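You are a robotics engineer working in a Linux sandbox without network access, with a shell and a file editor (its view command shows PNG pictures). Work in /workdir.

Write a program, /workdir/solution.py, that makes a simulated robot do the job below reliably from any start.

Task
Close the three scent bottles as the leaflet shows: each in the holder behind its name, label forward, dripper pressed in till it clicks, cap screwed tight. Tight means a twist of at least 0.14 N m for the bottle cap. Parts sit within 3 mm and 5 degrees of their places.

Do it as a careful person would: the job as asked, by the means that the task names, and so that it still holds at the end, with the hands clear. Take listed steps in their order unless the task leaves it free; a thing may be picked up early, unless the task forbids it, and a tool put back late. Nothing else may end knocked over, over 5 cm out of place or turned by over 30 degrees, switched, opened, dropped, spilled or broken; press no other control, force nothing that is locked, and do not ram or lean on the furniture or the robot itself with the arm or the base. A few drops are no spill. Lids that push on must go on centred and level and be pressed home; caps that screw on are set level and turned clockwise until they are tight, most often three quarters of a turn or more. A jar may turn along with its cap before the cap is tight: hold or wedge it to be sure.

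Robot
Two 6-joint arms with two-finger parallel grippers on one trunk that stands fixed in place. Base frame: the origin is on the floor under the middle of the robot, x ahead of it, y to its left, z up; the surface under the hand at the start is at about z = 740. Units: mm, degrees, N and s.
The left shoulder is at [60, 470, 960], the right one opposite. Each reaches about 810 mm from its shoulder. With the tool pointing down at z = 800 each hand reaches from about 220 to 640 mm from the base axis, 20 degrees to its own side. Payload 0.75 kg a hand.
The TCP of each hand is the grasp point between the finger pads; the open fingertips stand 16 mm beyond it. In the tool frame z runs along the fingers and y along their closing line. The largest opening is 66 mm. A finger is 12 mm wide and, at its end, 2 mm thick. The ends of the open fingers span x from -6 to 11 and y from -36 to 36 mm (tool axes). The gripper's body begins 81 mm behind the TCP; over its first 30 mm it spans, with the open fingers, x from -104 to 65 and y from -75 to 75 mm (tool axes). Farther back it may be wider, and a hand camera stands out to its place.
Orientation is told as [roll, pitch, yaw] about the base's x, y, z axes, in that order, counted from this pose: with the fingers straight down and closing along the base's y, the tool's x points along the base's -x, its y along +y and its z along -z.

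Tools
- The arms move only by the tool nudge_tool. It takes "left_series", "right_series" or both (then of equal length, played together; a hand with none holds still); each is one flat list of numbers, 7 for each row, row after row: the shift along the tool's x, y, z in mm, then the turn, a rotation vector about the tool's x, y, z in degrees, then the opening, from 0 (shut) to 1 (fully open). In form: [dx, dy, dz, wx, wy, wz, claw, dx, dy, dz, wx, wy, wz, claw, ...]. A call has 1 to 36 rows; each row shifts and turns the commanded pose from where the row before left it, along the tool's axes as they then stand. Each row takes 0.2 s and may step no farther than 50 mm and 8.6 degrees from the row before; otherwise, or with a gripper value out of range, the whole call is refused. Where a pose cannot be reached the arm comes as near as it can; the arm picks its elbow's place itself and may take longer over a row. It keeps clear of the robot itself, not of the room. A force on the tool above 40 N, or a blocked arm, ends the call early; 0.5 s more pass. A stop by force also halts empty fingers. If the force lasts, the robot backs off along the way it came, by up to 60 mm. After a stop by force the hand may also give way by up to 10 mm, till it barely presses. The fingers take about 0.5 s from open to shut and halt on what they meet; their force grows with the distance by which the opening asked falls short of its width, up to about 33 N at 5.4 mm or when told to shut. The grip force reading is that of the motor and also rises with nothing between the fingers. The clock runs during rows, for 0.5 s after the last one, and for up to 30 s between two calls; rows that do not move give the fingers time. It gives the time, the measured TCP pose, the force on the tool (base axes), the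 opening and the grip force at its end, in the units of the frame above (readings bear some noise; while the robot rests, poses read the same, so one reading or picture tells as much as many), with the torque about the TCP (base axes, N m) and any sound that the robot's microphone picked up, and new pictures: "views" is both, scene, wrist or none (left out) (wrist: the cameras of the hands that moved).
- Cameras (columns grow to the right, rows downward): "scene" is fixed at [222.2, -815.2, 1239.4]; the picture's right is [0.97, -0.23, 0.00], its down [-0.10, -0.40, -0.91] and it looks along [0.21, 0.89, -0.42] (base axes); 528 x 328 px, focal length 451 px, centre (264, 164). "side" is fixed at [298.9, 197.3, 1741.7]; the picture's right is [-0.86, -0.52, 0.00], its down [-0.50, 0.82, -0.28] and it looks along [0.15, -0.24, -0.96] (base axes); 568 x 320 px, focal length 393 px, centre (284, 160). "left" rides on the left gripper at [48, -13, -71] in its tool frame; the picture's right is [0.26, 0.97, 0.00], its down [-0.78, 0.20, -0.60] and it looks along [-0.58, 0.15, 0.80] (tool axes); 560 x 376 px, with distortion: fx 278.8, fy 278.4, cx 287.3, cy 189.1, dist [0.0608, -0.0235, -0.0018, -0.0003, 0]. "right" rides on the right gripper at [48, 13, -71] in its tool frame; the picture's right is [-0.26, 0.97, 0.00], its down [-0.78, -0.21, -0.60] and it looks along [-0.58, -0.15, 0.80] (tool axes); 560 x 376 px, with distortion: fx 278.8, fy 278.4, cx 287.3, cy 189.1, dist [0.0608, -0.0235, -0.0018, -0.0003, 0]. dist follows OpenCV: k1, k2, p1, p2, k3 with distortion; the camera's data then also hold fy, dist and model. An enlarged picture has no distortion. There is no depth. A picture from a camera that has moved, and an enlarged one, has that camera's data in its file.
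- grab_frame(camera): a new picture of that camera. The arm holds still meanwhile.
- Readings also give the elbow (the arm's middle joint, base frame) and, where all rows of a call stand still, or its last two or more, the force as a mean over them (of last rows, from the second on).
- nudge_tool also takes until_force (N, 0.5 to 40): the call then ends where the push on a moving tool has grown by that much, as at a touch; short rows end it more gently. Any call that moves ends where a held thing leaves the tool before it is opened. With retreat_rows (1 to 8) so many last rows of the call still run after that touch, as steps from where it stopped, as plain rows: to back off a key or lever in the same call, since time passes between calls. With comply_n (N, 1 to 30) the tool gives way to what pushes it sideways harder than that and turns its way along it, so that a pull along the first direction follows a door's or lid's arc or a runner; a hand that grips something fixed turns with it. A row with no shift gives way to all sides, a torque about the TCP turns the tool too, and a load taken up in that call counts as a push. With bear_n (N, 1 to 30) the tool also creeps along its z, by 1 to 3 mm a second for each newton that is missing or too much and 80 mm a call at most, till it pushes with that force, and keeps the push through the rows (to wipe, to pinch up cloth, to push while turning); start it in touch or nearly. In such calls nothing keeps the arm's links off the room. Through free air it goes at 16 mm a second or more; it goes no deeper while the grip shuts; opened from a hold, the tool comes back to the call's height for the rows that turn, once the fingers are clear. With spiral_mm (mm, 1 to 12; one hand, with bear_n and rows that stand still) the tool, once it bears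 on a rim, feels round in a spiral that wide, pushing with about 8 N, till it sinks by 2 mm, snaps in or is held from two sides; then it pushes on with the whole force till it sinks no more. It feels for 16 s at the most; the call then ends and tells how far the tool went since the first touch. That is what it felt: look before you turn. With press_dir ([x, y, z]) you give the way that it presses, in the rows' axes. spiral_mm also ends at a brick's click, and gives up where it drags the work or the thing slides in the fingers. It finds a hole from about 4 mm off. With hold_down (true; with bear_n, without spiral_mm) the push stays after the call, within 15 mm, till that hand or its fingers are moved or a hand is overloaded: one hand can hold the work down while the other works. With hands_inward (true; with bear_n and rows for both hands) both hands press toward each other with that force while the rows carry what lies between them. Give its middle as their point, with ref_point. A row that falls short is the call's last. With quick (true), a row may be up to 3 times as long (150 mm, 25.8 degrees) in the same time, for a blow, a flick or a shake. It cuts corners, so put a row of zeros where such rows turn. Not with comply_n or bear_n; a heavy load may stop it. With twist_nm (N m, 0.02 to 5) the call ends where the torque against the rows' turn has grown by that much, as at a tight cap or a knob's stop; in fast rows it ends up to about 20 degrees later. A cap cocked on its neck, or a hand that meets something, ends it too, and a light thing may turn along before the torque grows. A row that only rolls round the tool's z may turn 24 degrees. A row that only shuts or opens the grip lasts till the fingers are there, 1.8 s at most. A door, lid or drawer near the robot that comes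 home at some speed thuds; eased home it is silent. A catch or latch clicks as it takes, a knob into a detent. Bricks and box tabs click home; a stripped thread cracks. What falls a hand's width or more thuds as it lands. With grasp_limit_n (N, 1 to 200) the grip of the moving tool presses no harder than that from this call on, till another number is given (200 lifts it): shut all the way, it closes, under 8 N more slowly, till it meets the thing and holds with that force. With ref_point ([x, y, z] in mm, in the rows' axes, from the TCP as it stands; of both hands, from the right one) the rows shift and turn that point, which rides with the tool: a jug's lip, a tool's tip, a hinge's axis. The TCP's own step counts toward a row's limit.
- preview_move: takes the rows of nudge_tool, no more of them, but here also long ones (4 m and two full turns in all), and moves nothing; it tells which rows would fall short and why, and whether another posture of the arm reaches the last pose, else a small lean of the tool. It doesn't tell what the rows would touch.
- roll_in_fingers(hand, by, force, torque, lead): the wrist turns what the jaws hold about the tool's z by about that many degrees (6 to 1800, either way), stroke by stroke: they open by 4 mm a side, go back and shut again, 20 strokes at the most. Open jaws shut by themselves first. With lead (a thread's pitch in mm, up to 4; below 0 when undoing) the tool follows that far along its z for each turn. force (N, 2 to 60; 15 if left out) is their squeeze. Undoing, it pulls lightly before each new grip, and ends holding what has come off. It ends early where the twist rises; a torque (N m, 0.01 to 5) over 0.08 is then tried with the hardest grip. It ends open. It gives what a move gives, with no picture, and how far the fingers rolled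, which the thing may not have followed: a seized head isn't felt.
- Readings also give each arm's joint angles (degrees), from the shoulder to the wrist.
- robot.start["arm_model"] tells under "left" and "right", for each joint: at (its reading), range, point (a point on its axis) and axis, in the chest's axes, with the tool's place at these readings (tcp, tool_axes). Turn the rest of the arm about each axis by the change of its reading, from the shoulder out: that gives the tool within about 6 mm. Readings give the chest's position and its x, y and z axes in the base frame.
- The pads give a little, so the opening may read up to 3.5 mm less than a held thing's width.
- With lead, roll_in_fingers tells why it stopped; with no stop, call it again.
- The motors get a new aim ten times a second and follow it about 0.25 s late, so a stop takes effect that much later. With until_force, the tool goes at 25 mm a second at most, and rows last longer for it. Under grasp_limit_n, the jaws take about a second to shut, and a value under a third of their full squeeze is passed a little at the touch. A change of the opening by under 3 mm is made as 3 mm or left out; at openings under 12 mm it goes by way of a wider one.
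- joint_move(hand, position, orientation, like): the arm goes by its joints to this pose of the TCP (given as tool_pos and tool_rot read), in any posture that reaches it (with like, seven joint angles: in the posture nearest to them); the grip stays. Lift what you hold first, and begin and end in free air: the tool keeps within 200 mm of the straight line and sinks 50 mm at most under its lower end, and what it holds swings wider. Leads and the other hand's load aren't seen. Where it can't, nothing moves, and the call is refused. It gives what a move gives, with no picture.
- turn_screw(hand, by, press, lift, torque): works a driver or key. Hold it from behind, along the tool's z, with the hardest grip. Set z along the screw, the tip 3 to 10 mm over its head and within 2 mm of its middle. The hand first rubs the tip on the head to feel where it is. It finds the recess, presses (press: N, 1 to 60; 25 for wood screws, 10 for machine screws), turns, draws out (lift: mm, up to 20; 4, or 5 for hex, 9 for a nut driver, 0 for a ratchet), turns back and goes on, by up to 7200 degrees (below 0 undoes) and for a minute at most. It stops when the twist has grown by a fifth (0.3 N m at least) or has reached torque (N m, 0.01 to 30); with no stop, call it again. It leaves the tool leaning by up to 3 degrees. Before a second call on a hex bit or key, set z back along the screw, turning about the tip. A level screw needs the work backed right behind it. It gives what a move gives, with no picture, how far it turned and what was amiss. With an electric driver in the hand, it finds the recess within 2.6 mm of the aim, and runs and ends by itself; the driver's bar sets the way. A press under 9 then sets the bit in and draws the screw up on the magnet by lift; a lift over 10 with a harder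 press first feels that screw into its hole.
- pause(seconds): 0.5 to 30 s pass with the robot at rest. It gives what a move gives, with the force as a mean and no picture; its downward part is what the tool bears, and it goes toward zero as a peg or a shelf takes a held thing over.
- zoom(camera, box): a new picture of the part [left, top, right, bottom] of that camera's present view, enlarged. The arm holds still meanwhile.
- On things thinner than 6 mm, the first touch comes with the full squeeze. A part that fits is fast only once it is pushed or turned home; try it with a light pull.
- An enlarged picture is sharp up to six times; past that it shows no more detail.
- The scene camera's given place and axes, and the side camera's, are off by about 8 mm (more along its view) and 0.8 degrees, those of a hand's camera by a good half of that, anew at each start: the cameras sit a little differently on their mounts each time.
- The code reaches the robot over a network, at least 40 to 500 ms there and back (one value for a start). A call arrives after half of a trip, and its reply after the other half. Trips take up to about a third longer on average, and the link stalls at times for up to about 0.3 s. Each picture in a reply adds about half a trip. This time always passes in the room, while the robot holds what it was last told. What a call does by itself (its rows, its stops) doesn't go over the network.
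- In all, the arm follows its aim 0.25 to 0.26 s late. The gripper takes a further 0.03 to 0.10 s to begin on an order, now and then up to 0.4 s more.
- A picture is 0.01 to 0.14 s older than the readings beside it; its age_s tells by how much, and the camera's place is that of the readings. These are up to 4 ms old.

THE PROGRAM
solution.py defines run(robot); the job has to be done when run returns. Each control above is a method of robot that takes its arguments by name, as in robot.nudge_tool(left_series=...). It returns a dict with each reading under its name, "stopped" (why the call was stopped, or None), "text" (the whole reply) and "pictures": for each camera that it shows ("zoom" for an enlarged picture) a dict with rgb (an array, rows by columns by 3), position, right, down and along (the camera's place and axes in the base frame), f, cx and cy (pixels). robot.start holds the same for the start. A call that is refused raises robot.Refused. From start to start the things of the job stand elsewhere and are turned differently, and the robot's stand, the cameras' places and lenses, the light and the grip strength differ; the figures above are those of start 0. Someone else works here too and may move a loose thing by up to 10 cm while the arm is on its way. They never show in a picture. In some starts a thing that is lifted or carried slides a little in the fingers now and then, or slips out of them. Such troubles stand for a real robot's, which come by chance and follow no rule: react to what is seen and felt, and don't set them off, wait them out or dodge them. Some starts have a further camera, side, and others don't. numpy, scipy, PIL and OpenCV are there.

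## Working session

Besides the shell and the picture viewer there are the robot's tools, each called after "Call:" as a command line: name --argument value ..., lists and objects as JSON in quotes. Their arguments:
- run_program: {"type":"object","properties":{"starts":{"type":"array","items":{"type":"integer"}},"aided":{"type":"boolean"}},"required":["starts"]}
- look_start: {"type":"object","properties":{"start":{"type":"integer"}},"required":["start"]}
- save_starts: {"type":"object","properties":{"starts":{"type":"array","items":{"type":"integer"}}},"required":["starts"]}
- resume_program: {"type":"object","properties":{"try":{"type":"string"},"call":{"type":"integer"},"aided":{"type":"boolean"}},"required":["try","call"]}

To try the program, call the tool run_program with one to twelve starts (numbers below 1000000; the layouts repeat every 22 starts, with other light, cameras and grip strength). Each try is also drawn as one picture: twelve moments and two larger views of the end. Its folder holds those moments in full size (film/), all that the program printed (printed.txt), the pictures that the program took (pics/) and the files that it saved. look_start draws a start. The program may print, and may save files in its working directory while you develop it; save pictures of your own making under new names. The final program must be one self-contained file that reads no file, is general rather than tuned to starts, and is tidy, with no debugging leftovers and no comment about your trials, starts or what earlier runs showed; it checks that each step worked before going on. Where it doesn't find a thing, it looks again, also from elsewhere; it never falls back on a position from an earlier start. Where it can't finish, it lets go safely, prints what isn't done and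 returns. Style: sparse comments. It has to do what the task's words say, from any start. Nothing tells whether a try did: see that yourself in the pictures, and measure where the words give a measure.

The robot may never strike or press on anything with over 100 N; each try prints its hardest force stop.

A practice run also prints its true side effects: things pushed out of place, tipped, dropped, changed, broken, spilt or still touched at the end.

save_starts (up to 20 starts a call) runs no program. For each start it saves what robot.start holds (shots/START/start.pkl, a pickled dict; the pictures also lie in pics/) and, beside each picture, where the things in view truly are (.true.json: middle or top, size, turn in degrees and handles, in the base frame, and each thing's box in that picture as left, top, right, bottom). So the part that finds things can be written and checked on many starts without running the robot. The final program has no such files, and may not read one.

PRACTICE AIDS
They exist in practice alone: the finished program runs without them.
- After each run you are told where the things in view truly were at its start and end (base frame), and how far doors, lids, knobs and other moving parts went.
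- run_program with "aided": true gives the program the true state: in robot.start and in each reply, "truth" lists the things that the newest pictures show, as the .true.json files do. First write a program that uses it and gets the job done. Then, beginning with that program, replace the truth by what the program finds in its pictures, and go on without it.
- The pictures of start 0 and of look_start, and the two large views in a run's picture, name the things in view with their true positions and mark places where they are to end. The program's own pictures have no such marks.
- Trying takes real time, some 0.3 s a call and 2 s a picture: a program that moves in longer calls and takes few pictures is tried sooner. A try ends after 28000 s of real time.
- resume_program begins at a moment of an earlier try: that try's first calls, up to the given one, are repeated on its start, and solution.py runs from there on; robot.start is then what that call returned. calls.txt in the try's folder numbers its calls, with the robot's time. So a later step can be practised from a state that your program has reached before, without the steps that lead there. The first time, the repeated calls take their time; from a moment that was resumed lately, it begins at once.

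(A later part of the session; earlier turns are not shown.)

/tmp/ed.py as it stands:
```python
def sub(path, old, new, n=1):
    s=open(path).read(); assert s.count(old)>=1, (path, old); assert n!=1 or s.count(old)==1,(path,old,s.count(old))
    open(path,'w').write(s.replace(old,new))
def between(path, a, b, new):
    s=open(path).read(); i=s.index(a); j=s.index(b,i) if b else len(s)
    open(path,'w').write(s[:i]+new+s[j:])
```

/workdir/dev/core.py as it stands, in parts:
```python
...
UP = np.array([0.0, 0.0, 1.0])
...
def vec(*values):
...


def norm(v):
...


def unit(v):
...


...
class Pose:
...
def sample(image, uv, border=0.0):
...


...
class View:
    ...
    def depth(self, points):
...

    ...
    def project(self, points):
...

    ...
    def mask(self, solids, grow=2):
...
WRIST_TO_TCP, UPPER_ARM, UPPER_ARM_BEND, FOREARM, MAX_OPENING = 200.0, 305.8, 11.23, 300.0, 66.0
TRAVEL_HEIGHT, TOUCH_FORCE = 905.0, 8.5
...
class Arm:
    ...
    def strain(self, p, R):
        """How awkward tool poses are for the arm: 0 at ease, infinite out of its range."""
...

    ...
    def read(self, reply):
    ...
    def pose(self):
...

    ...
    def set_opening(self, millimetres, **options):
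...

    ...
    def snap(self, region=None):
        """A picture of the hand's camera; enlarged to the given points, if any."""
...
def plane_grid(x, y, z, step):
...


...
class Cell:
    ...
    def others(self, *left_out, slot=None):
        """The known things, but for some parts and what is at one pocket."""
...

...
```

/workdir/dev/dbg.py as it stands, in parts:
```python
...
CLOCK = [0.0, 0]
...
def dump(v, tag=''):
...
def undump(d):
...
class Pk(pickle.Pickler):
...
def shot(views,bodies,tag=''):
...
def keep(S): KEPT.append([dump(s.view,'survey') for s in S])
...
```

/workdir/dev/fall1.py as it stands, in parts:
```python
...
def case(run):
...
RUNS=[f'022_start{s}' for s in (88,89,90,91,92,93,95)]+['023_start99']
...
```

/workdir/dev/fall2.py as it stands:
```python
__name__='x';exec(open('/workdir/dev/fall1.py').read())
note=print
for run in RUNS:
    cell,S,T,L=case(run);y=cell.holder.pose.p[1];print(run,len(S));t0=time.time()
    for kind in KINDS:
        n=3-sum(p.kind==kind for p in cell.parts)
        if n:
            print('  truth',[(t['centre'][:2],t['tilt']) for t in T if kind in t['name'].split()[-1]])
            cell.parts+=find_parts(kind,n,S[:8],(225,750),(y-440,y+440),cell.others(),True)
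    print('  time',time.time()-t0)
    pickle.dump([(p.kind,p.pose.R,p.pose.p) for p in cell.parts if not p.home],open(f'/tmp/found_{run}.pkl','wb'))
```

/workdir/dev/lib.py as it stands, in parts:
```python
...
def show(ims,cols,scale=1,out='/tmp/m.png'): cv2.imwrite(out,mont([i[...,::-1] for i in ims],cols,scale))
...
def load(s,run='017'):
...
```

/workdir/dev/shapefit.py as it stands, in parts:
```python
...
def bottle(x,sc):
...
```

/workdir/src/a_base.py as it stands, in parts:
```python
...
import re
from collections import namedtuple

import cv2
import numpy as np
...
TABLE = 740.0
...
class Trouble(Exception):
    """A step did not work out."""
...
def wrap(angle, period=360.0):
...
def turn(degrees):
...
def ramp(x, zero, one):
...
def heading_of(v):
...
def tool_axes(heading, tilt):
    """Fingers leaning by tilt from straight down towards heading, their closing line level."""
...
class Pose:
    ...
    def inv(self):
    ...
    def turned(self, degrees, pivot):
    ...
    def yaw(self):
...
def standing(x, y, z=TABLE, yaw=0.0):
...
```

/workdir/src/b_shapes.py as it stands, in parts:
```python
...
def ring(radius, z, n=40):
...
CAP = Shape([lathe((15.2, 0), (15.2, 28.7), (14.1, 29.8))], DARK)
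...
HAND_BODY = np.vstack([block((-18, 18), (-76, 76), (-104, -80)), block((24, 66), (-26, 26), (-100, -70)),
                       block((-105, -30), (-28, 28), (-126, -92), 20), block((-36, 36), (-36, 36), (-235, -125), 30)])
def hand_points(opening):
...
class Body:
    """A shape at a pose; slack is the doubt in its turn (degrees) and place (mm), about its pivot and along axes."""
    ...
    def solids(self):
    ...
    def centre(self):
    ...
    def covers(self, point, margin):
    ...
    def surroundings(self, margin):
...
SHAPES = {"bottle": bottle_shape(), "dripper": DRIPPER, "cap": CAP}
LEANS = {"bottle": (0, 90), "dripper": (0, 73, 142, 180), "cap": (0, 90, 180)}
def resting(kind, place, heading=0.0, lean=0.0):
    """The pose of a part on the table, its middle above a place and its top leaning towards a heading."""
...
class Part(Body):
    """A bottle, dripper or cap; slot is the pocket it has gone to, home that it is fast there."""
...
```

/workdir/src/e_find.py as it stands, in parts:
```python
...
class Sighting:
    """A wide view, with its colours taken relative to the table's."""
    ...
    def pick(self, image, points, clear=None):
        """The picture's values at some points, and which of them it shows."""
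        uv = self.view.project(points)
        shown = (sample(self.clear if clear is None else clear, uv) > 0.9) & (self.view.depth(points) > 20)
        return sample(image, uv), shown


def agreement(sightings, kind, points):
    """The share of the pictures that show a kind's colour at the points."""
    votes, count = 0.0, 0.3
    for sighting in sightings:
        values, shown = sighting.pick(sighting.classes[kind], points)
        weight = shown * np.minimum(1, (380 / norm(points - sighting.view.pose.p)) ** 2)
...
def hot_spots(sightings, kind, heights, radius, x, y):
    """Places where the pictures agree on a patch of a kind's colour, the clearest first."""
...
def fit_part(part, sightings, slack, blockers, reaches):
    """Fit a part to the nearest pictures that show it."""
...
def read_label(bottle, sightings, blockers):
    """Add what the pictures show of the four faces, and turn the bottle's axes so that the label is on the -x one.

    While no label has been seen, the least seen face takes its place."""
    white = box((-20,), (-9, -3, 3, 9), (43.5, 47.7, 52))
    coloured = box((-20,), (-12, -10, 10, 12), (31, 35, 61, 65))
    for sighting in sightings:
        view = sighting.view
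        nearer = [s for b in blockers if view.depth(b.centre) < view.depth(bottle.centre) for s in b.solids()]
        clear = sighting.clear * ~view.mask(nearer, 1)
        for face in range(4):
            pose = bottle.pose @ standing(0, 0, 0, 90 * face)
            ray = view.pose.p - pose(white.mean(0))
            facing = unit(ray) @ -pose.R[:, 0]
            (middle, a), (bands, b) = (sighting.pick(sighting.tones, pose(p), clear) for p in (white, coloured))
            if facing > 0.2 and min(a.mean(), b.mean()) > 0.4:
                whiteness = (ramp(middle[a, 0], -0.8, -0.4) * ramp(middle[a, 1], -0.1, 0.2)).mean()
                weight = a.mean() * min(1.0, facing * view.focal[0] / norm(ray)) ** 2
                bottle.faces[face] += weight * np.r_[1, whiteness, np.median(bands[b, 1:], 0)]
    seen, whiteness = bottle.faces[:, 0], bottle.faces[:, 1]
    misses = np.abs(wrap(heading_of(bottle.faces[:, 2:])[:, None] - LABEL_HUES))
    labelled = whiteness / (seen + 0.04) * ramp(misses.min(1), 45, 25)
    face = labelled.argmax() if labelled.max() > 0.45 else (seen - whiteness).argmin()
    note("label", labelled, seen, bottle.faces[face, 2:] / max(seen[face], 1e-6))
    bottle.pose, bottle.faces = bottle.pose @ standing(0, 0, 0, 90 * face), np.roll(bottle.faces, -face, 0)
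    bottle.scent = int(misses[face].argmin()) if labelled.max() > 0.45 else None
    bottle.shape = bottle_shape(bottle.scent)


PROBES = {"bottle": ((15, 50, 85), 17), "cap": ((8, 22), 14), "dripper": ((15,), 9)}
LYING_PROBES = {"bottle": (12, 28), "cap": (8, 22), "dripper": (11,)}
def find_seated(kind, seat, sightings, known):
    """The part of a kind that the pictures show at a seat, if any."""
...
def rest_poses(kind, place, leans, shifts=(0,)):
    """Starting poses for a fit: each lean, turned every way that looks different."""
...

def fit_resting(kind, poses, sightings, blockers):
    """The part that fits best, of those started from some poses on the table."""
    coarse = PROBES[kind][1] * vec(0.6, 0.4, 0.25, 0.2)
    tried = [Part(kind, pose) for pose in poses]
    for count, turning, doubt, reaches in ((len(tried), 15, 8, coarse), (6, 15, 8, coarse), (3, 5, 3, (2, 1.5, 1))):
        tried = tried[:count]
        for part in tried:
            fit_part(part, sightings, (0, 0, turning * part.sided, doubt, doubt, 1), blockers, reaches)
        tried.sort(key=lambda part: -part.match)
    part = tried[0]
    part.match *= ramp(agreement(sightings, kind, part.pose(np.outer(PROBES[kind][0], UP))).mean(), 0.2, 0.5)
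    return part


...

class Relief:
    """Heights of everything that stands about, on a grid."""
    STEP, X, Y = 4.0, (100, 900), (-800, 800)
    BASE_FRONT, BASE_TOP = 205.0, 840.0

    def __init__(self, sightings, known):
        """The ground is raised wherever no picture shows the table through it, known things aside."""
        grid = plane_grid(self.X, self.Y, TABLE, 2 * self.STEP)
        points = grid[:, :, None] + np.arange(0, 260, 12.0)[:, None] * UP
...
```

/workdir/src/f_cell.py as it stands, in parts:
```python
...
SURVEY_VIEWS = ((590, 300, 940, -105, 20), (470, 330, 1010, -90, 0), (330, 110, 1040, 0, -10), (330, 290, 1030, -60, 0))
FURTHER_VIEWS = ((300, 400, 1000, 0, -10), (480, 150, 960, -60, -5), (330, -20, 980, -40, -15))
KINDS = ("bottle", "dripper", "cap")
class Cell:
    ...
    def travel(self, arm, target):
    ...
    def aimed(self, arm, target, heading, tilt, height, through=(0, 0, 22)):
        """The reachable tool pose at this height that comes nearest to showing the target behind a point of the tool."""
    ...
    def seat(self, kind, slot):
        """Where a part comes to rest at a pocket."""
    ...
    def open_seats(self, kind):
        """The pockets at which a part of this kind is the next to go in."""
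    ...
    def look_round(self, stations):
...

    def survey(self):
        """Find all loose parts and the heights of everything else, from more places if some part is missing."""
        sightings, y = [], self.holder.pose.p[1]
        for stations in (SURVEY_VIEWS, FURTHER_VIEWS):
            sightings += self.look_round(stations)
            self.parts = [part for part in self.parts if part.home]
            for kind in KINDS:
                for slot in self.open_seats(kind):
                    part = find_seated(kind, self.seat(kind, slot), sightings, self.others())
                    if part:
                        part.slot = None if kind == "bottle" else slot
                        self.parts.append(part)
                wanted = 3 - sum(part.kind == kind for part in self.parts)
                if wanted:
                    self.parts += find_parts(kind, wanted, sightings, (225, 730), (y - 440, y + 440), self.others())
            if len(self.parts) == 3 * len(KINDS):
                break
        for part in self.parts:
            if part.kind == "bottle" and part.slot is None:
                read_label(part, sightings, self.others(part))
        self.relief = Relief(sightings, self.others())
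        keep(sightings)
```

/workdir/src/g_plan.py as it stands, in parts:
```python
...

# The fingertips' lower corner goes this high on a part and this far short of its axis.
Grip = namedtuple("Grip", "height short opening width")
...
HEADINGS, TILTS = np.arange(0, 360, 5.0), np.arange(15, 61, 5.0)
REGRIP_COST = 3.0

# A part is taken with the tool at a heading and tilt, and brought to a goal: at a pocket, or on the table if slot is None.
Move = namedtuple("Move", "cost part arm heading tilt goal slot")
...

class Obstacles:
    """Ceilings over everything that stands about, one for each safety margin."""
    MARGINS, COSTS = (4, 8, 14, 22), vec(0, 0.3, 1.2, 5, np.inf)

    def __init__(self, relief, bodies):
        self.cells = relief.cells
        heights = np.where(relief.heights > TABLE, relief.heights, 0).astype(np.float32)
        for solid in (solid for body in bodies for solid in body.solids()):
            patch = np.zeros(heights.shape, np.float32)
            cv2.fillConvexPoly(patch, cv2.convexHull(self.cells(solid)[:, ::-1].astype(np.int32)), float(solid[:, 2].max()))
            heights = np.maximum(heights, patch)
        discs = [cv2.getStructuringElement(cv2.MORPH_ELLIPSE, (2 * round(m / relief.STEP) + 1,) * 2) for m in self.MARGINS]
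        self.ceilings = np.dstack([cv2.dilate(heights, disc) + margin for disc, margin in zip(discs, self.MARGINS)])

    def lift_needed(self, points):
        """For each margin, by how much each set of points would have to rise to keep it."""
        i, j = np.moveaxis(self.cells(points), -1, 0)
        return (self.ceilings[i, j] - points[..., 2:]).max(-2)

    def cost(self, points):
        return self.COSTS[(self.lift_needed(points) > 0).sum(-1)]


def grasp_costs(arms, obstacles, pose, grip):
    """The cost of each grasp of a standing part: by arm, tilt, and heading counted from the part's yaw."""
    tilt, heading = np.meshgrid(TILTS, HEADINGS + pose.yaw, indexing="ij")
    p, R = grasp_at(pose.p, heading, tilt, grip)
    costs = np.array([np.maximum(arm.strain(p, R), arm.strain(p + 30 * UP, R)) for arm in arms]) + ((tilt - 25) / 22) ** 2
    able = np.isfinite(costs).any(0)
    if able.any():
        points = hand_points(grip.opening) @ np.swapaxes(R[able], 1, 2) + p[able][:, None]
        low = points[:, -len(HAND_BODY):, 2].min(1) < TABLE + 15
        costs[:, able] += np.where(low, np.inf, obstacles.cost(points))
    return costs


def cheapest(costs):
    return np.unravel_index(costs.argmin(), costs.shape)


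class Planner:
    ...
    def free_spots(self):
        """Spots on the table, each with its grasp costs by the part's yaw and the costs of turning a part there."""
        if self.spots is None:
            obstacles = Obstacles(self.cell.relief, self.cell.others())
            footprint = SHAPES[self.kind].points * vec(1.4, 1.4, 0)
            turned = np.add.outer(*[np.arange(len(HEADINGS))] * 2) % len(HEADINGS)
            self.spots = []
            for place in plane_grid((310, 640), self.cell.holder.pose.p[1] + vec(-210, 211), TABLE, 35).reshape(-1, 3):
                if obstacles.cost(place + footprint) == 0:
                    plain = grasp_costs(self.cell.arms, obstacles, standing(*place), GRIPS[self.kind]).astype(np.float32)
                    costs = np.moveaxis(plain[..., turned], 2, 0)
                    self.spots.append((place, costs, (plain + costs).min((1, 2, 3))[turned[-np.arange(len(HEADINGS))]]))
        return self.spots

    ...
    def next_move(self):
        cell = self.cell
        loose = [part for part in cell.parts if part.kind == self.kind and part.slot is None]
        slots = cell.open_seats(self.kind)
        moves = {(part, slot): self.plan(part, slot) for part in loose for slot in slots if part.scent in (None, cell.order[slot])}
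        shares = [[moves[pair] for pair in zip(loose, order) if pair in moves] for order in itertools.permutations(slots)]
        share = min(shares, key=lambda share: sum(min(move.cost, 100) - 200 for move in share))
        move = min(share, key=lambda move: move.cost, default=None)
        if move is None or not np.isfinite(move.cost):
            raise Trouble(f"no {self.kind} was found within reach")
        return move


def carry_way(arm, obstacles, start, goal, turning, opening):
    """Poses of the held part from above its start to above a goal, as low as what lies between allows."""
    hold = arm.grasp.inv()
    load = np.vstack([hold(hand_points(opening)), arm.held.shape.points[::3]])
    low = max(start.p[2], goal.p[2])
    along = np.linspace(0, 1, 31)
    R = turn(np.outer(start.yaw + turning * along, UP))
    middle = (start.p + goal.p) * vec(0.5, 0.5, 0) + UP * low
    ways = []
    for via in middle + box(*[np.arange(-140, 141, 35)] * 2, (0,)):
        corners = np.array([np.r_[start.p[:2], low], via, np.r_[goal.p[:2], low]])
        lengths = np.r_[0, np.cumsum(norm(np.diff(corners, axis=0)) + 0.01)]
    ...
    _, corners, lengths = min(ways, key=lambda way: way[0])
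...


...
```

View /tmp/m.png

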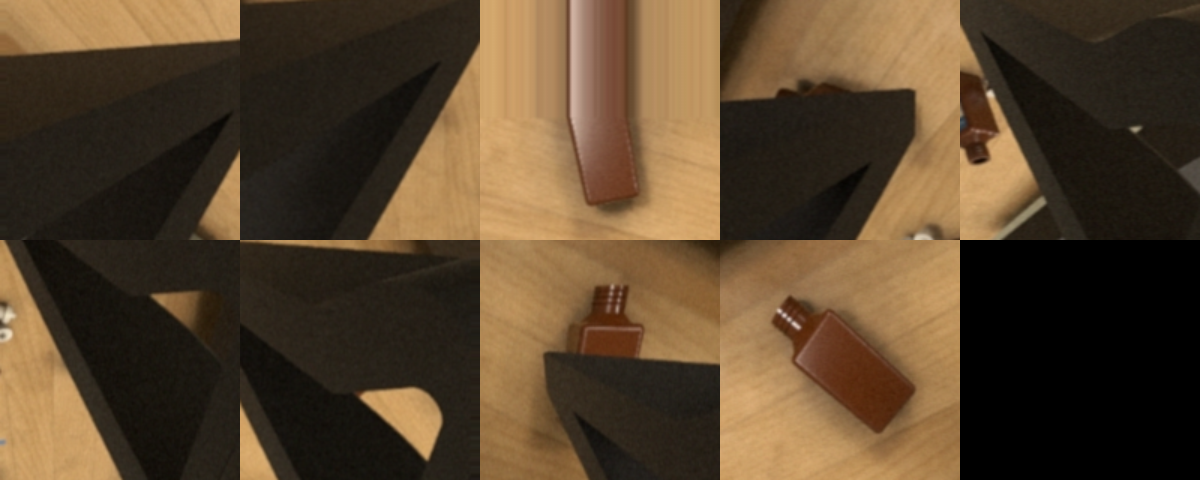

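```bash
cd /workdir && sed -i 's/n,S\[:8\],(225,750)/n,S,(225,730)/' dev/fall2.py && python3 dev/fall2.py | grep -v "^cap\|^  truth\|time" | cut -c1-260; cat > dev/fall3.py <<'EOF'
__name__='x';exec(open('/workdir/dev/fall1.py').read())
def hollowness(views, pose, end):
    out=[]
    for view in views:
        facing=unit(view.pose.p-pose(UP*end))@pose.R[:,2]*(1 if end else -1)
        if facing>0.1:
            a,b=(np.median(sample(view.image,view.project(pose(ring(r,end)))).mean(-1)) for r in (8,13.2))
            out.append((round(facing,2),round(float(a),0),round(float(b),0),round(float((a+4)/(b+4)),2)))
    return out
ims=[]
for run in RUNS[:-1]:
    cell,S,T,L=case(run);F=pickle.load(open(f'/tmp/found_{run}.pkl','rb'));parts=[Part(k,Pose(R,p)) for k,R,p in F]
    for part in parts:
        ds=[d for d in L['kept'][-1] if norm(vec(*d['truth']['centre'])[:2]-part.centre[:2])<16 and part.kind in d['truth']['name'].split()[-1]]
        if not ds: continue
        SS=[Sighting(undump(d),cell.holder) for d in ds[:2]];bl=cell.others()+[p for p in parts if p is not part]
        res=[]
        for lean in LEANS[part.kind]:
            tried=[Part(part.kind,p) for p in rest_poses(part.kind,part.centre,(lean,))]
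            for count,turning,doubt,reaches in ((99,15,5,(5,4,3,2)),(3,8,2,(2,1.5,1,0.7))):
                tried=tried[:count]
                for p in tried: fit_part(p,SS,(0,0,turning*p.sided,doubt,doubt,1),bl,reaches)
                tried.sort(key=lambda p:-p.match)
            res.append(tried[0])
        t=ds[0]['truth'];b=max(res,key=lambda p:p.match)
        print(run[-2:],part.kind,t['tilt'],[f'{p.match:.2f}/{p.seen}' for p in res],'OK' if abs(b.pose.lean-t['tilt'])<10 else '--',round(b.pose.yaw),t['yaw'],*([hollowness([s.view for s in SS],b.pose,e) for e in (0,29.8)] if part.kind=='cap' else []))
EOF
python3 dev/fall3.py
```

```text
022_start88 14
dripper [359. -41.]0:0.63 [ 325. -154.]0:0.87 [693. -97.]0:0.48! [734. -47.]0:0.09! [699. 411.]0:0.20! [ 602. -351.]0:0.29! [634. 397.]0:0.34! [361. -39.]73:0.50! [694. -97.]73:0.63 [723.  -1.]73:0.17! [734.  57.]73:0.25! [719. 265.]73:0.40! [638. 400.]73:0.52
022_start89 14
dripper [ 415. -126.]0:0.67! [ 406. -322.]0:0.51! [ 429. -427.]0:0.52! [703. 312.]0:0.21! [ 602. -450.]0:0.32! [633. 294.]0:0.30! [539. 299.]0:0.25! [ 416. -126.]73:0.92 [ 406. -322.]73:0.80 [ 429. -428.]73:0.76 [715. 319.]73:0.64! [539. 302.]73:0.37! [640. 29
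022_start90 14
bottle [293.  61.]0:0.30! [431. -29.]0:0.85 [254.  36.]0:0.28! [ 530. -392.]0:0.14! [266.  44.]90:0.90 [648.  60.]90:0.81 [266.  44.]90:0.90! [ 524. -394.]90:0.13!
dripper [ 442. -207.]0:0.80 [390. -29.]0:0.67 [386. -56.]0:0.51! [697. 417.]0:0.22! [ 604. -345.]0:0.33! [635. 404.]0:0.31! [689. 145.]0:0.36! [385. -56.]73:0.75 [391. -27.]73:0.48! [ 606. -346.]73:0.36! [534. 407.]73:0.39! [638. 402.]73:0.47! [687. 145.]73:0.
022_start91 14
bottle [392. 139.]0:0.85 [364.  31.]0:0.22! [333.  30.]0:0.17! [654. 161.]0:0.21! [ 531. -393.]0:0.13! [673. 132.]90:0.89! [342.  35.]90:0.82! [342.  35.]90:0.82 [673. 132.]90:0.89 [ 532. -428.]90:0.12!
dripper [387. -17.]0:0.94 [ 432. -105.]0:0.85 [ 424. -163.]0:0.86 [ 734. -109.]0:0.12! [729. 147.]0:0.20! [705. 415.]0:0.18! [635. 402.]0:0.39!
022_start92 14
dripper [334. 133.]0:0.60 [ 472. -269.]0:0.51! [260. -60.]0:0.42! [707. 367.]0:0.25! [639. 354.]0:0.34! [ 612. -397.]0:0.31! [ 709. -243.]0:0.31! [ 474. -269.]73:0.45! [261. -63.]73:0.72 [333. 133.]73:0.48! [717. 357.]73:0.00! [ 709. -244.]73:0.41! [642. 357.]
022_start93 14
dripper [ 337. -108.]0:0.50! [425. -44.]0:0.59! [699. 415.]0:0.23! [ 734. -232.]0:0.30! [ 709. -174.]0:0.56! [ 603. -347.]0:0.32! [645. 402.]0:0.10! [ 336. -108.]73:0.86 [424. -45.]73:0.78 [ 735. -234.]73:0.47! [712. 418.]73:0.42! [ 708. -174.]73:0.66 [637. 40
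022_start95 14
dripper [379. -16.]0:0.35! [366. -84.]0:0.39! [705. 410.]0:0.25! [594. -14.]0:0.55! [640. 398.]0:0.45! [ 602. -351.]0:0.28! [590. 377.]0:0.56! [382. -14.]73:0.86 [365. -83.]73:0.88 [717. 415.]73:0.48! [597.  -8.]73:0.82 [641. 392.]73:0.53! [ 602. -348.]73:0.35
023_start99 14
bottle [ 406. -136.]0:0.20! [ 530. -398.]0:0.13! [ 407. -129.]90:0.75 [ 407. -129.]90:0.74! [ 513. -426.]90:0.15!
dripper [402. -12.]0:0.76 [ 425. -237.]0:0.74 [ 438. -311.]0:0.41! [ 732. -197.]0:0.08! [705. 407.]0:0.23! [ 724. -412.]0:0.09! [ 735. -339.]0:0.23! [ 437. -311.]73:0.89 [ 736. -177.]73:0.24! [718. 417.]73:0.49! [539.  86.]73:0.48!
88 dripper 142 ['0.37/111', '0.47/120', '1.00/112', '0.49/113'] OK 10 -80.0
88 dripper 73 ['0.23/59', '0.94/68', '0.40/61', '0.23/59'] OK -63 -159.0
88 cap 88 ['0.34/195', '0.94/200', '0.30/195'] OK 128 43.0 [(np.float64(0.28), 2.0, 23.0, 0.21)] [(np.float64(0.34), 18.0, 27.0, 0.7)]
88 cap 88 ['0.36/195', '0.98/199', '0.35/196'] OK 12 -74.0 [(np.float64(0.42), 5.0, 26.0, 0.31), (np.float64(0.12), 34.0, 28.0, 1.18)] []
88 cap 180 ['0.95/195', '0.43/201', '0.95/195'] OK 0 107.0 [(np.float64(0.83), 3.0, 34.0, 0.2), (np.float64(0.84), 2.0, 31.0, 0.17)] []
89 dripper 73 ['0.23/112', '0.95/119', '0.58/111', '0.25/114'] OK 122 47.0
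89 dripper 73 ['0.23/112', '0.98/122', '0.38/111', '0.21/114'] OK 88 54.0
89 dripper 73 ['0.28/112', '0.98/120', '0.47/112', '0.41/114'] OK -117 -13.0
89 cap 88 ['0.45/144', '0.89/144', '0.45/145'] OK -117 159.0 [] [(np.float64(0.23), 45.0, 47.0, 0.96), (np.float64(0.62), 13.0, 13.0, 0.96)]
89 cap 180 ['0.93/196', '0.42/199', '0.93/196'] -- 0 50.0 [] [(np.float64(0.79), 3.0, 36.0, 0.17), (np.float64(0.8), 2.0, 41.0, 0.13)]
90 bottle 90 ['0.27/287', '0.79/270'] OK -156 -66.0
90 bottle 90 ['0.33/119', '0.95/84'] OK -37 -127.0
90 dripper 73 ['0.33/111', '0.95/122', '0.54/104', '0.48/113'] OK 158 78.0
91 bottle 90 ['0.32/123', '0.88/97'] OK -55 125.0
91 bottle 90 ['0.24/295', '0.73/287'] OK 175 2.0
92 dripper 73 ['0.27/109', '0.95/118', '0.35/109', '0.43/109'] OK -102 -119.0
92 dripper 180 ['0.48/111', '0.57/120', '0.52/111', '0.97/111'] OK 0 26.0
92 cap 89 ['0.42/190', '0.98/192', '0.42/190'] OK 171 79.0 [] [(np.float64(0.49), 7.0, 28.0, 0.35)]
92 cap 180 ['0.91/191', '0.50/194', '0.91/191'] -- 0 105.0 [] [(np.float64(0.81), 4.0, 36.0, 0.2), (np.float64(0.81), 2.0, 36.0, 0.16)]
93 dripper 73 ['0.28/111', '0.97/123', '0.47/112', '0.39/114'] OK 148 -129.0
93 dripper 73 ['0.41/116', '1.00/113', '0.46/123', '0.34/116'] OK 149 69.0
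93 cap 90 ['0.37/194', '0.98/198', '0.36/196'] OK 9 99.0 [(np.float64(0.47), 6.0, 25.0, 0.33), (np.float64(0.15), 28.0, 32.0, 0.87)] []
93 cap 88 ['0.36/196', '0.95/199', '0.32/196'] OK 94 179.0 [(np.float64(0.49), 1.0, 19.0, 0.23)] []
95 dripper 73 ['0.26/115', '1.00/118', '0.54/110', '0.44/115'] OK 172 -116.0
95 dripper 73 ['0.25/111', '0.94/122', '0.38/108', '0.22/114'] OK 36 -71.0
95 dripper 73 ['0.46/73', '0.99/69', '0.66/60', '0.39/69'] OK 128 -168.0
95 cap 123 ['0.95/187', '0.45/191', '0.95/187'] -- 0 24.0 [] [(np.float64(0.83), 3.0, 37.0, 0.16), (np.float64(0.81), 2.0, 46.0, 0.12)]
95 cap 89 ['0.44/184', '0.81/186', '0.46/183'] OK -176 93.0 [] [(np.float64(0.65), 22.0, 21.0, 1.07), (np.float64(0.34), 5.0, 29.0, 0.29)]
```

```bash
cd /workdir && cat > /tmp/e4.py <<'EOF'
exec(open('/workdir/dev/ed.py').read())
A='/workdir/src/a_base.py'
sub(A,'from collections import namedtuple\n','from collections import namedtuple\nfrom contextlib import suppress\n')
F='/workdir/src/e_find.py'
between(F,'def fit_resting(','class Relief','''def fit_resting(kind, poses, sightings, blockers, coarse):
    """The part that fits best, of those started from some poses on the table."""
    tried = [Part(kind, pose) for pose in poses]
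    for count, turning, doubt, reaches in ((len(tried), 15, 8, coarse), (6, 15, 8, coarse), (3, 5, 3, (2, 1.5, 1))):
        tried = tried[:count]
        for part in tried:
            fit_part(part, sightings, (0, 0, turning * part.sided, doubt, doubt, 1), blockers, reaches)
        tried.sort(key=lambda part: -part.match)
    return tried[0]


def find_parts(kind, count, sightings, x, y, known, fallen):
    """What may be parts of a kind on the table, apart from the known things, the likeliest first."""
    heights, radius = PROBES[kind]
    found = []

    def spots(heights, taken):
        return [spot for spot in hot_spots(sightings, kind, heights, radius, x, y)
                if not any(body.covers(spot, radius / 2) for body in taken)]

    def add(poses, blockers, rank):
        part = fit_resting(kind, poses, sightings, blockers, radius * vec(0.6, 0.4, 0.25, 0.2))
        part.match *= ramp(agreement(sightings, kind, part.pose(np.outer(heights, UP))).mean(), 0.2, 0.5)
        part.match -= 0.04 * max(rank + 1 - count, 0)
        found.append(part)

    guesses = [Part(kind, standing(*spot)) for spot in spots(heights, known)[:count + 4]]
    for rank, guess in enumerate(guesses):
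        later = guesses[rank + 1:count] if kind == "bottle" and not fallen else []
        add(rest_poses(kind, guess.pose.p, (0,)), known + found + later, rank)
    sure = [part for part in found if part.match > 0.7]
    if fallen and len(sure) < count:
        shifts = (-36, -12, 12, 36) if kind == "bottle" else (0,)
        for rank, spot in enumerate(spots(LYING_PROBES[kind], known + sure)[:2 * (count - len(sure)) + 2]):
            add(rest_poses(kind, spot, LEANS[kind][1:2], shifts), known + sure, rank)
    best = []
    for part in sorted(found, key=lambda part: -part.match):
        if part.match > (0.3 if fallen else 0.45) and not any(b.covers(part.centre, radius / 2) for b in known + best):
            best.append(part)
    note(kind, *[f"{p.centre[:2].round()}{p.pose.lean:.0f}:{p.match:.2f}" + "!" * (p not in best) for p in found])
    return best


def find_mouth(cap, sightings, blockers):
    """Turn a cap's pose end for end if the pictures show that its dark, open end is the other one."""
    shades = []
    for end, outward in ((0.0, -1), (CAP.height, 1)):
        ratios = []
        for sighting in sightings:
            view, clear = sighting.view, sighting.unhidden(cap, blockers)
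            (inner, a), (rim, b) = (sighting.pick(view.image, cap.pose(ring(r, end)), clear) for r in (8, 13.2))
            if outward * unit(view.pose.p - cap.pose(UP * end)) @ cap.pose.R[:, 2] > 0.2 and min(a.mean(), b.mean()) > 0.6:
                ratios.append((np.median(inner[a]) + 4) / (np.median(rim[b]) + 4))
        shades.append(min(ratios, default=0.52))
    note("mouth", shades)
    if shades[1] < shades[0]:
        cap.pose = cap.pose.turned(180 * cap.pose.R[:, 1], cap.centre)


''')
sub(F,'''        return sample(image, uv), shown

''','''        return sample(image, uv), shown

    def unhidden(self, body, blockers):
        """Where in the picture neither the fingers nor nearer things hide a body."""
        nearer = [s for b in blockers if self.view.depth(b.centre) < self.view.depth(body.centre) for s in b.solids()]
        return self.clear * ~self.view.mask(nearer, 1)

''')
sub(F,'''        view = sighting.view
        nearer = [s for b in blockers if view.depth(b.centre) < view.depth(bottle.centre) for s in b.solids()]
        clear = sighting.clear * ~view.mask(nearer, 1)
''','''        view, clear = sighting.view, sighting.unhidden(bottle, blockers)
''')
C='/workdir/src/f_cell.py'
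between(C,'    def survey(self):',None,'''    def inspect(self, part, blockers):
        """Look closely at what may be a part, to see how it rests. Returns it, or None if it is something else."""
        arm = min(self.arms, key=lambda arm: norm(arm.shoulder - part.centre))
        sightings = []
        for heading in heading_of(part.centre - arm.shoulder) + vec(-50, 0, 50):
            self.travel(arm, self.aimed(arm, part.centre, heading, 12, TRAVEL_HEIGHT, (20, 0, 16)))
            arm.set_opening(MAX_OPENING)
            sightings.append(Sighting(arm.snap(Body(part.shape, part.pose).surroundings(18)), self.holder))
        poses = [part.pose, *rest_poses(part.kind, part.centre, LEANS[part.kind])]
        part = fit_resting(part.kind, poses, sightings, blockers, (5, 4, 3, 2))
        if part.kind == "cap":
            find_mouth(part, sightings, blockers)
        note("inspect", part.kind, part.centre, part.pose.lean, part.pose.yaw, part.match, part.seen)
        shot([s.view for s in sightings], [part])
        return part if part.match > 0.62 and part.seen > 30 else None

    def gather(self, kind, sightings, before):
        """Note the parts of a kind that the pictures show. If things were known before, those that moved are inspected."""
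        for slot in self.open_seats(kind):
            part = find_seated(kind, self.seat(kind, slot), sightings, self.others())
            if part:
                part.slot = None if kind == "bottle" else slot
                self.parts.append(part)
        wanted = 3 - sum(part.kind == kind for part in self.parts)
        y = self.holder.pose.p[1] + vec(-1, 1) * (500 if before else 440)
        found = find_parts(kind, wanted, sightings, (225, 730), y, self.others(), bool(before)) if wanted else []
        for k, part in enumerate(found):
            stayed = any(old.kind == kind and old.upright and norm(old.centre - part.centre) < 6 for old in before)
            if wanted and before and not (stayed and part.upright and part.match > 0.65):
                part = self.inspect(part, self.others() + found[k + 1:k + wanted])
            if wanted and part and not any(body.covers(part.centre, 3) for body in self.others()):
                self.parts.append(part)
                wanted -= 1

    def survey(self):
        """Find all loose parts and the heights of everything else, from more places if anything is amiss."""
        before, sightings = self.parts, []
        for stations in [SURVEY_VIEWS + FURTHER_VIEWS] if before else [SURVEY_VIEWS, FURTHER_VIEWS]:
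            sightings += self.look_round(stations)
            self.parts = [part for part in before if part.home]
            for kind in KINDS:
                self.gather(kind, sightings, before)
            if len(self.parts) == 3 * len(KINDS):
                break
        for part in self.parts:
            if part.kind == "bottle" and part.slot is None and part.upright:
                read_label(part, sightings, self.others(part))
        self.relief = Relief(sightings, self.others())
        keep(sightings)


''')
G='/workdir/src/g_plan.py'
between(G,'# The fingertips','class Obstacles','''HEADINGS, TILTS, ALL_TILTS = np.arange(0, 360, 5.0), np.arange(15, 61, 5.0), np.arange(-45, 66, 5.0)
REGRIP_COST = 3.0

# A point of the fingers, the tip, goes this high on a part's axis and this far short of it. Fallen parts are pinched.
CORNER = vec(8.5, 0, 16)
Grip = namedtuple("Grip", "height short opening width tip tilts", defaults=(CORNER, TILTS))
GRIPS = {"bottle": Grip(82.5, 2.0, 44, 20.5), "dripper": Grip(13.0, 2.5, 38, 18.9), "cap": Grip(9.0, 1.0, 46, 28.5)}
PINCHES = {"bottle": Grip(42.0, 0.0, 64, 38.0, vec(3.5, 0, 4), ALL_TILTS),
           "dripper": Grip(15.0, 0.0, 40, 18.9, vec(3.5, 0, 11.5), ALL_TILTS),
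           "cap": Grip(15.0, 0.0, 52, 28.5, vec(3.5, 0, 8), ALL_TILTS)}

# A part is taken with the tool at a heading and tilt, and brought to a goal: at a pocket, or on the table if slot is None.
Move = namedtuple("Move", "cost part arm heading tilt goal slot")


def grasp_at(pose, heading, tilt, grip):
    """The tool's place and axes for gripping a part that has a pose."""
    R = tool_axes(heading, tilt)
    return pose(UP * grip.height) - grip.short * np.cross(R[..., 1], UP) - R @ grip.tip, R


''')
between(G,'def grasp_costs(','def cheapest','''def pose_costs(arms, obstacles, p, R, opening):
    """For each arm, the cost of tool poses that are reached from above."""
    costs = np.array([np.maximum(arm.strain(p, R), arm.strain(p + 30 * UP, R)) for arm in arms])
    able = np.isfinite(costs).any(0)
    if able.any():
        points = hand_points(opening) @ np.swapaxes(R[able], 1, 2) + p[able][:, None]
        low = points[:, -len(HAND_BODY):, 2].min(1) < TABLE + 12
        costs[:, able] += np.where(low, np.inf, obstacles.cost(points))
    return costs


def grasp_costs(arms, obstacles, pose, grip):
    """The cost of each grasp of a part: by arm, tilt, and heading counted from the part's yaw."""
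    tilt, heading = np.meshgrid(grip.tilts, HEADINGS + pose.yaw, indexing="ij")
    costs = pose_costs(arms, obstacles, *grasp_at(pose, heading, tilt, grip), grip.opening)
    return (costs + np.minimum(((tilt - 25) / 22) ** 2, 2.5)).astype(np.float32)


def free_places(cell, obstacles, radius):
    grid = plane_grid((310, 640), cell.holder.pose.p[1] + vec(-245, 246), TABLE, 35).reshape(-1, 3)
    footprint = np.vstack([ring(r, 0, 24) for r in np.arange(radius, 0, -15.0)])
    return [place for place in grid if obstacles.cost(place + footprint) == 0]


''')
between(G,'            footprint = SHAPES[self.kind]','        return self.spots','''            turned = np.add.outer(*[np.arange(len(HEADINGS))] * 2) % len(HEADINGS)
            self.spots = []
            for place in free_places(self.cell, obstacles, FOOTPRINTS[self.kind]):
                plain = grasp_costs(self.cell.arms, obstacles, standing(*place), GRIPS[self.kind])
                costs = np.moveaxis(plain[..., turned], 2, 0)
                self.spots.append((place, costs, (plain + costs).min((1, 2, 3))[turned[-np.arange(len(HEADINGS))]]))
''')
sub(G,'REGRIP_COST = 3.0\n','REGRIP_COST = 3.0\nFOOTPRINTS = {"bottle": 32.0, "dripper": 15.0, "cap": 21.0}\n')
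sub(G,'if part.kind == self.kind and part.slot is None]','if part.kind == self.kind and part.slot is None and part.upright]')
sub(G,'def carry_way(','''def plan_righting(cell, part):
    """The first move of the cheapest way to stand a fallen part up, or None. The move's goal is a pose of the tool.

    Tilting the hand changes the part's lean by as much. Where that is not enough, it is laid down elsewhere first."""
    kind, grip = part.kind, PINCHES[part.kind]
    obstacles = Obstacles(cell.relief, cell.others(part))
    places = free_places(cell, obstacles, max(FOOTPRINTS[kind], 0.45 * part.shape.height))
    if not places:
        return None
    leans = np.unique(np.outer((-1, 1), LEANS[kind]))
    tables = {lean: [grasp_costs(cell.arms, obstacles, resting(kind, place, 0, lean), grip) for place in places]
              for lean in LEANS[kind]}
    costs = np.array([tables[abs(lean)] for lean in leans])
    angles = np.add.outer(leans, grip.tilts)
    errors = wrap(np.subtract.outer(angles, angles))
    mismatch = np.where(np.abs(errors) < 14, (errors / 4) ** 2, np.inf)

    # Costs go by lean, place, arm, tilt and heading; what is still to do from there by lean, place and heading.
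    to_do = np.where(leans == 0, 0, np.inf)[:, None, None] + np.zeros((len(places), len(HEADINGS)))
    for _ in range(2):
        ends = (costs + to_do[:, :, None, None]).min((1, 4))
        onward = (mismatch[:, None] + ends.swapaxes(0, 1)[:, None]).min((3, 4))
        to_do = np.minimum(to_do, (costs + onward[:, None, :, :, None]).min((2, 3)) + 2 * REGRIP_COST)
        to_do = np.minimum(to_do, np.roll(to_do[::-1], len(HEADINGS) // 2, 2))
    to_do += 0.5 * np.minimum(to_do, 40).mean(2, keepdims=True) + 0.003 * norm(np.array(places) - part.centre)[:, None]
    ends = costs + to_do[:, :, None, None]
    best_ends = ends.min((1, 4)).swapaxes(0, 1)

    # The jaws straighten a part that lies a little askew. A small one can be gripped any way, but is then only moved.
    start = grasp_costs(cell.arms, obstacles, part.pose, grip)
    options = []
    for g, heading in enumerate(HEADINGS):
        lean = np.abs(leans - part.pose.lean * (1 if abs(wrap(heading)) < 90 else -1)).argmin()
        askew = abs(wrap(heading, 180)) * part.sided
        total = start[:, :, g, None, None] + mismatch[lean] + best_ends[:, None] + min(askew / 6, 4) ** 2
        if askew > 20:
            total[:, :, (np.arange(len(leans)) != lean) | (kind == "bottle")] = np.inf
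        options.append((total.min(), heading, cheapest(total)))
    cost, heading, (a, t, lean, end_t) = min(options, key=lambda option: option[0])
    s, g = cheapest(ends[lean, :, a, end_t])
    p, R = grasp_at(resting(kind, places[s], HEADINGS[g], leans[lean]), HEADINGS[g], grip.tilts[end_t], grip)
    note("righting", kind, part.centre, part.pose.lean, part.pose.yaw, "cost", cost, cell.arms[a].side, heading, grip.tilts[t], "->", places[s], HEADINGS[g], grip.tilts[end_t], leans[lean])
    return Move(cost, part, cell.arms[a], part.pose.yaw + heading, grip.tilts[t], Pose(R, p), None) if np.isfinite(cost) else None


def easiest_spot(cell, arm):
    """Where on the table the held part is best stood, with the grip that it has."""
    part, hold = arm.held, arm.grasp.inv()
    obstacles = Obstacles(cell.relief, cell.others(part))
    R = turn(np.outer(HEADINGS, UP))
    options = [(np.inf, None)]
    for place in free_places(cell, obstacles, FOOTPRINTS[part.kind]):
        costs = pose_costs([arm], obstacles, place + R @ hold.p, R @ hold.R, arm.opening + 20)[0]
        options.append((costs.min() + 0.01 * norm(place - arm.pose.p), standing(*place, HEADINGS[costs.argmin()])))
    _, goal = min(options, key=lambda option: option[0])
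    if goal is None:
        raise Trouble(f"there is no room to stand a {part.kind}")
    return goal


def carry_way(''')
EOF
python3 /tmp/e4.py; python3 dev/build.py; cat > dev/fall4.py <<'EOF'
__name__='x';exec(open('/workdir/dev/fall1.py').read())
for run in RUNS:
    note=lambda *a:None
    cell,S,T,L=case(run);y=cell.holder.pose.p[1];print(run)
    for kind in KINDS:
        n=3-sum(p.kind==kind for p in cell.parts)
        if n: cell.parts+=find_parts(kind,n,S,(225,730),(y-500,y+500),cell.others(),True)[:n]
    for p in cell.parts:
        for t in T:
            if p.kind in t['name'].split()[-1] and norm(p.centre[:2]-t['centre'][:2])<14 and t['tilt'] in(142,180,123): p.pose=resting(p.kind,p.centre,10,142 if t['tilt']==142 else 180)
    cell.relief=Relief(S,cell.others())
    Pk(open(f'/tmp/cell_{run}.pkl','wb')).dump((CLOCK,cell)) if False else None
    note=lambda *a:print('  ',*[round(float(x),1) if isinstance(x,(float,np.floating)) else x.round() if isinstance(x,np.ndarray) else x for x in a],round(time.time()-t0))
    for p in cell.parts:
        t0=time.time()
        if not p.upright: plan_righting(cell,p)
EOF
python3 dev/fall4.py
```

```text
022_start88
   righting dripper [359. -41. 751.] 142.0 10.0 cost 21.4 right 0.0 -15.0 -> [380. 106. 740.] 95.0 50.0 73 13
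   righting dripper [694. -97. 751.] 73.0 -61.2 cost 47.6 right 90.0 50.0 -> [415.  71. 740.] 15.0 50.0 -73 12
   righting cap [ 489. -258.  755.] 90.0 128.7 cost 6.8 right 175.0 50.0 -> [ 520. -279.  740.] 130.0 -40.0 0 9
   righting cap [ 387. -127.  753.] 90.0 11.4 cost 17.4 right 0.0 20.0 -> [380.  36. 740.] 65.0 20.0 90 10
   righting cap [ 459. -217.  755.] 180.0 10.0 cost 23.5 right 295.0 -40.0 -> [415. 106. 740.] 85.0 50.0 90 9
022_start89
   righting dripper [ 416. -126.  749.] 73.0 123.3 cost 3.1 right 0.0 -40.0 -> [415. -97. 740.] 355.0 35.0 0 15
   righting dripper [ 406. -322.  750.] 73.0 89.3 cost 3.8 right 0.0 -40.0 -> [ 450. -272.  740.] 85.0 30.0 0 15
   righting dripper [ 429. -428.  750.] 73.0 -116.9 cost 5.2 right 180.0 30.0 -> [ 380. -377.  740.] 280.0 -40.0 0 13
   righting cap [612. -74. 756.] 90.0 63.7 cost inf left 0.0 -45.0 -> [ 310. -377.  740.] 0.0 -45.0 -180 9
   righting cap [ 502. -373.  755.] 180.0 10.0 cost 22.2 right 110.0 -40.0 -> [415. 113. 740.] 30.0 50.0 90 10
022_start90
   righting bottle [266.  44. 757.] 90.0 -155.8 cost 16.4 left 0.0 20.0 -> [380. 111. 740.] 210.0 20.0 90 5
   righting bottle [648.  60. 762.] 90.0 -36.5 cost 21.6 left 0.0 45.0 -> [485. 181. 740.] 60.0 45.0 90 4
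   righting dripper [385. -56. 749.] 73.0 158.5 cost 32.4 right 275.0 20.0 -> [ 345. -204.  740.] 110.0 20.0 73 12
022_start91
   righting bottle [673. 132. 762.] 90.0 -55.1 cost 23.1 left 5.0 40.0 -> [ 345. -100.  740.] 325.0 40.0 90 3
   righting bottle [342.  35. 757.] 90.0 174.6 cost 5.0 right 180.0 40.0 -> [310.  40. 740.] 310.0 -45.0 0 3
022_start92
   righting dripper [261. -63. 749.] 73.0 -101.9 cost 25.7 left 345.0 50.0 -> [345.  26. 740.] 215.0 50.0 73 18
   righting dripper [334. 133. 752.] 180.0 10.0 cost 29.1 left 0.0 5.0 -> [380. 131. 740.] 245.0 40.0 142 18
   righting cap [ 319. -374.  752.] 90.0 -9.3 cost 6.1 right 5.0 -40.0 -> [ 485. -254.  740.] 110.0 50.0 0 11
   righting cap [ 570. -220.  755.] 180.0 10.0 cost 21.5 right 70.0 50.0 -> [ 415. -254.  740.] 125.0 -40.0 -90 11
   righting cap [ 723. -413.  757.] 90.0 162.2 cost inf left 0.0 -45.0 -> [ 310. -289.  740.] 0.0 -45.0 -180 11
022_start93
   righting dripper [ 336. -108.  749.] 73.0 148.0 cost 3.7 left 180.0 30.0 -> [310. -99. 740.] 70.0 -40.0 0 13
   righting dripper [424. -45. 749.] 73.0 145.9 cost 3.3 left 180.0 30.0 -> [415. -29. 740.] 175.0 -40.0 0 13
   righting dripper [ 708. -174.  752.] 73.0 128.7 cost inf left 0.0 -45.0 -> [ 310. -274.  740.] 0.0 -45.0 -180 11
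   righting cap [ 409. -185.  754.] 90.0 -170.1 cost 9.0 right 355.0 -35.0 -> [415.  41. 740.] 5.0 50.0 0 9
   righting cap [ 459. -219.  754.] 90.0 94.0 cost 18.0 right 5.0 20.0 -> [ 415. -274.  740.] 95.0 20.0 90 9
022_start95
   righting dripper [365. -83. 749.] 73.0 172.4 cost 3.2 right 180.0 35.0 -> [ 345. -104.  740.] 310.0 -40.0 0 14
   righting dripper [382. -14. 749.] 73.0 39.5 cost 5.0 left 185.0 30.0 -> [380.   1. 740.] 60.0 -40.0 0 14
   righting dripper [597.  -8. 751.] 73.0 127.0 cost inf left 0.0 -45.0 -> [ 310. -279.  740.] 0.0 -45.0 -180 13
   righting cap [ 491. -277.  755.] 180.0 10.0 cost 21.4 right 290.0 50.0 -> [ 415. -209.  740.] 140.0 -40.0 -90 10
   righting cap [634. -80. 756.] 90.0 3.0 cost inf left 0.0 -45.0 -> [ 310. -279.  740.] 0.0 -45.0 -180 9
   righting cap [ 553. -525.  756.] 90.0 -90.2 cost 7.2 right 175.0 50.0 -> [ 415. -279.  740.] 105.0 -40.0 0 9
023_start99
   righting bottle [ 407. -129.  758.] 90.0 -130.9 cost 11.4 right 5.0 -25.0 -> [345. -71. 740.] 140.0 65.0 0 5
   righting dripper [ 437. -311.  749.] 73.0 83.3 cost 5.1 right 180.0 30.0 -> [ 345. -281.  740.] 105.0 -40.0 0 11
```

```bash
cd /workdir && grep -n "grasp_at\|grasp_costs\|origin" src/*.py && sed -n 1,60p src/g_plan.py
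```

```text
src/g_plan.py:19:def grasp_at(pose, heading, tilt, grip):
src/g_plan.py:59:def grasp_costs(arms, obstacles, pose, grip):
src/g_plan.py:62:    costs = pose_costs(arms, obstacles, *grasp_at(pose, heading, tilt, grip), grip.opening)
src/g_plan.py:83:        return grasp_costs(self.cell.arms, Obstacles(self.cell.relief, bodies), pose, GRIPS[self.kind])
src/g_plan.py:92:                plain = grasp_costs(self.cell.arms, obstacles, standing(*place), GRIPS[self.kind])
src/g_plan.py:143:    tables = {lean: [grasp_costs(cell.arms, obstacles, resting(kind, place, 0, lean), grip) for place in places]
src/g_plan.py:162:    start = grasp_costs(cell.arms, obstacles, part.pose, grip)
src/g_plan.py:173:    p, R = grasp_at(resting(kind, places[s], HEADINGS[g], leans[lean]), HEADINGS[g], grip.tilts[end_t], grip)
src/g_plan.py:217:    costs = grasp_costs(cell.arms, obstacles, standing(*cap.pose.p), GRIPS["cap"]) + TILTS[:, None] / 30
src/h_work.py:100:            p, R = grasp_at(part.pose.p, heading, tilt, grip)
src/h_work.py:111:            p, R = grasp_at(part.pose.p + UP * above, heading, tilt, grip)
src/h_work.py:127:        self.origin = part.pose
src/h_work.py:227:        a, t, g = cheapest(grasp_costs(self.cell.arms, obstacles, standing(*dripper.pose.p), ASTRIDE))
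src/h_work.py:232:        p, R = grasp_at(dripper.pose.p, HEADINGS[g], TILTS[t], ASTRIDE._replace(height=FLANGE_TOP))
src/h_work.py:270:            arm.check(arm.follow([Pose(R, p) for p, R in zip(*grasp_at(cap.pose.p, headings, tilt, grip))]))
src/h_work.py:295:            self.carry(arm, self.origin.shifted(UP * 25))
# ---------------------------------------------------------------- planning

HEADINGS, TILTS, ALL_TILTS = np.arange(0, 360, 5.0), np.arange(15, 61, 5.0), np.arange(-45, 66, 5.0)
REGRIP_COST = 3.0
FOOTPRINTS = {"bottle": 32.0, "dripper": 15.0, "cap": 21.0}

# A point of the fingers, the tip, goes this high on a part's axis and this far short of it. Fallen parts are pinched.
CORNER = vec(8.5, 0, 16)
Grip = namedtuple("Grip", "height short opening width tip tilts", defaults=(CORNER, TILTS))
GRIPS = {"bottle": Grip(82.5, 2.0, 44, 20.5), "dripper": Grip(13.0, 2.5, 38, 18.9), "cap": Grip(9.0, 1.0, 46, 28.5)}
PINCHES = {"bottle": Grip(42.0, 0.0, 64, 38.0, vec(3.5, 0, 4), ALL_TILTS),
           "dripper": Grip(15.0, 0.0, 40, 18.9, vec(3.5, 0, 11.5), ALL_TILTS),
           "cap": Grip(15.0, 0.0, 52, 28.5, vec(3.5, 0, 8), ALL_TILTS)}

# A part is taken with the tool at a heading and tilt, and brought to a goal: at a pocket, or on the table if slot is None.
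Move = namedtuple("Move", "cost part arm heading tilt goal slot")


def grasp_at(pose, heading, tilt, grip):
    """The tool's place and axes for gripping a part that has a pose."""
    R = tool_axes(heading, tilt)
    return pose(UP * grip.height) - grip.short * np.cross(R[..., 1], UP) - R @ grip.tip, R


class Obstacles:
    """Ceilings over everything that stands about, one for each safety margin."""
    MARGINS, COSTS = (4, 8, 14, 22), vec(0, 0.3, 1.2, 5, np.inf)

    def __init__(self, relief, bodies):
        self.cells = relief.cells
        heights = np.where(relief.heights > TABLE, relief.heights, 0).astype(np.float32)
        for solid in (solid for body in bodies for solid in body.solids()):
            patch = np.zeros(heights.shape, np.float32)
            cv2.fillConvexPoly(patch, cv2.convexHull(self.cells(solid)[:, ::-1].astype(np.int32)), float(solid[:, 2].max()))
            heights = np.maximum(heights, patch)
        discs = [cv2.getStructuringElement(cv2.MORPH_ELLIPSE, (2 * round(m / relief.STEP) + 1,) * 2) for m in self.MARGINS]
        self.ceilings = np.dstack([cv2.dilate(heights, disc) + margin for disc, margin in zip(discs, self.MARGINS)])

    def lift_needed(self, points):
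        """For each margin, by how much each set of points would have to rise to keep it."""
        i, j = np.moveaxis(self.cells(points), -1, 0)
        return (self.ceilings[i, j] - points[..., 2:]).max(-2)

    def cost(self, points):
        return self.COSTS[(self.lift_needed(points) > 0).sum(-1)]


def pose_costs(arms, obstacles, p, R, opening):
    """For each arm, the cost of tool poses that are reached from above."""
    costs = np.array([np.maximum(arm.strain(p, R), arm.strain(p + 30 * UP, R)) for arm in arms])
    able = np.isfinite(costs).any(0)
    if able.any():
        points = hand_points(opening) @ np.swapaxes(R[able], 1, 2) + p[able][:, None]
        low = points[:, -len(HAND_BODY):, 2].min(1) < TABLE + 12
        costs[:, able] += np.where(low, np.inf, obstacles.cost(points))
    return costs


def grasp_costs(arms, obstacles, pose, grip):
    """The cost of each grasp of a part: by arm, tilt, and heading counted from the part's yaw."""
```

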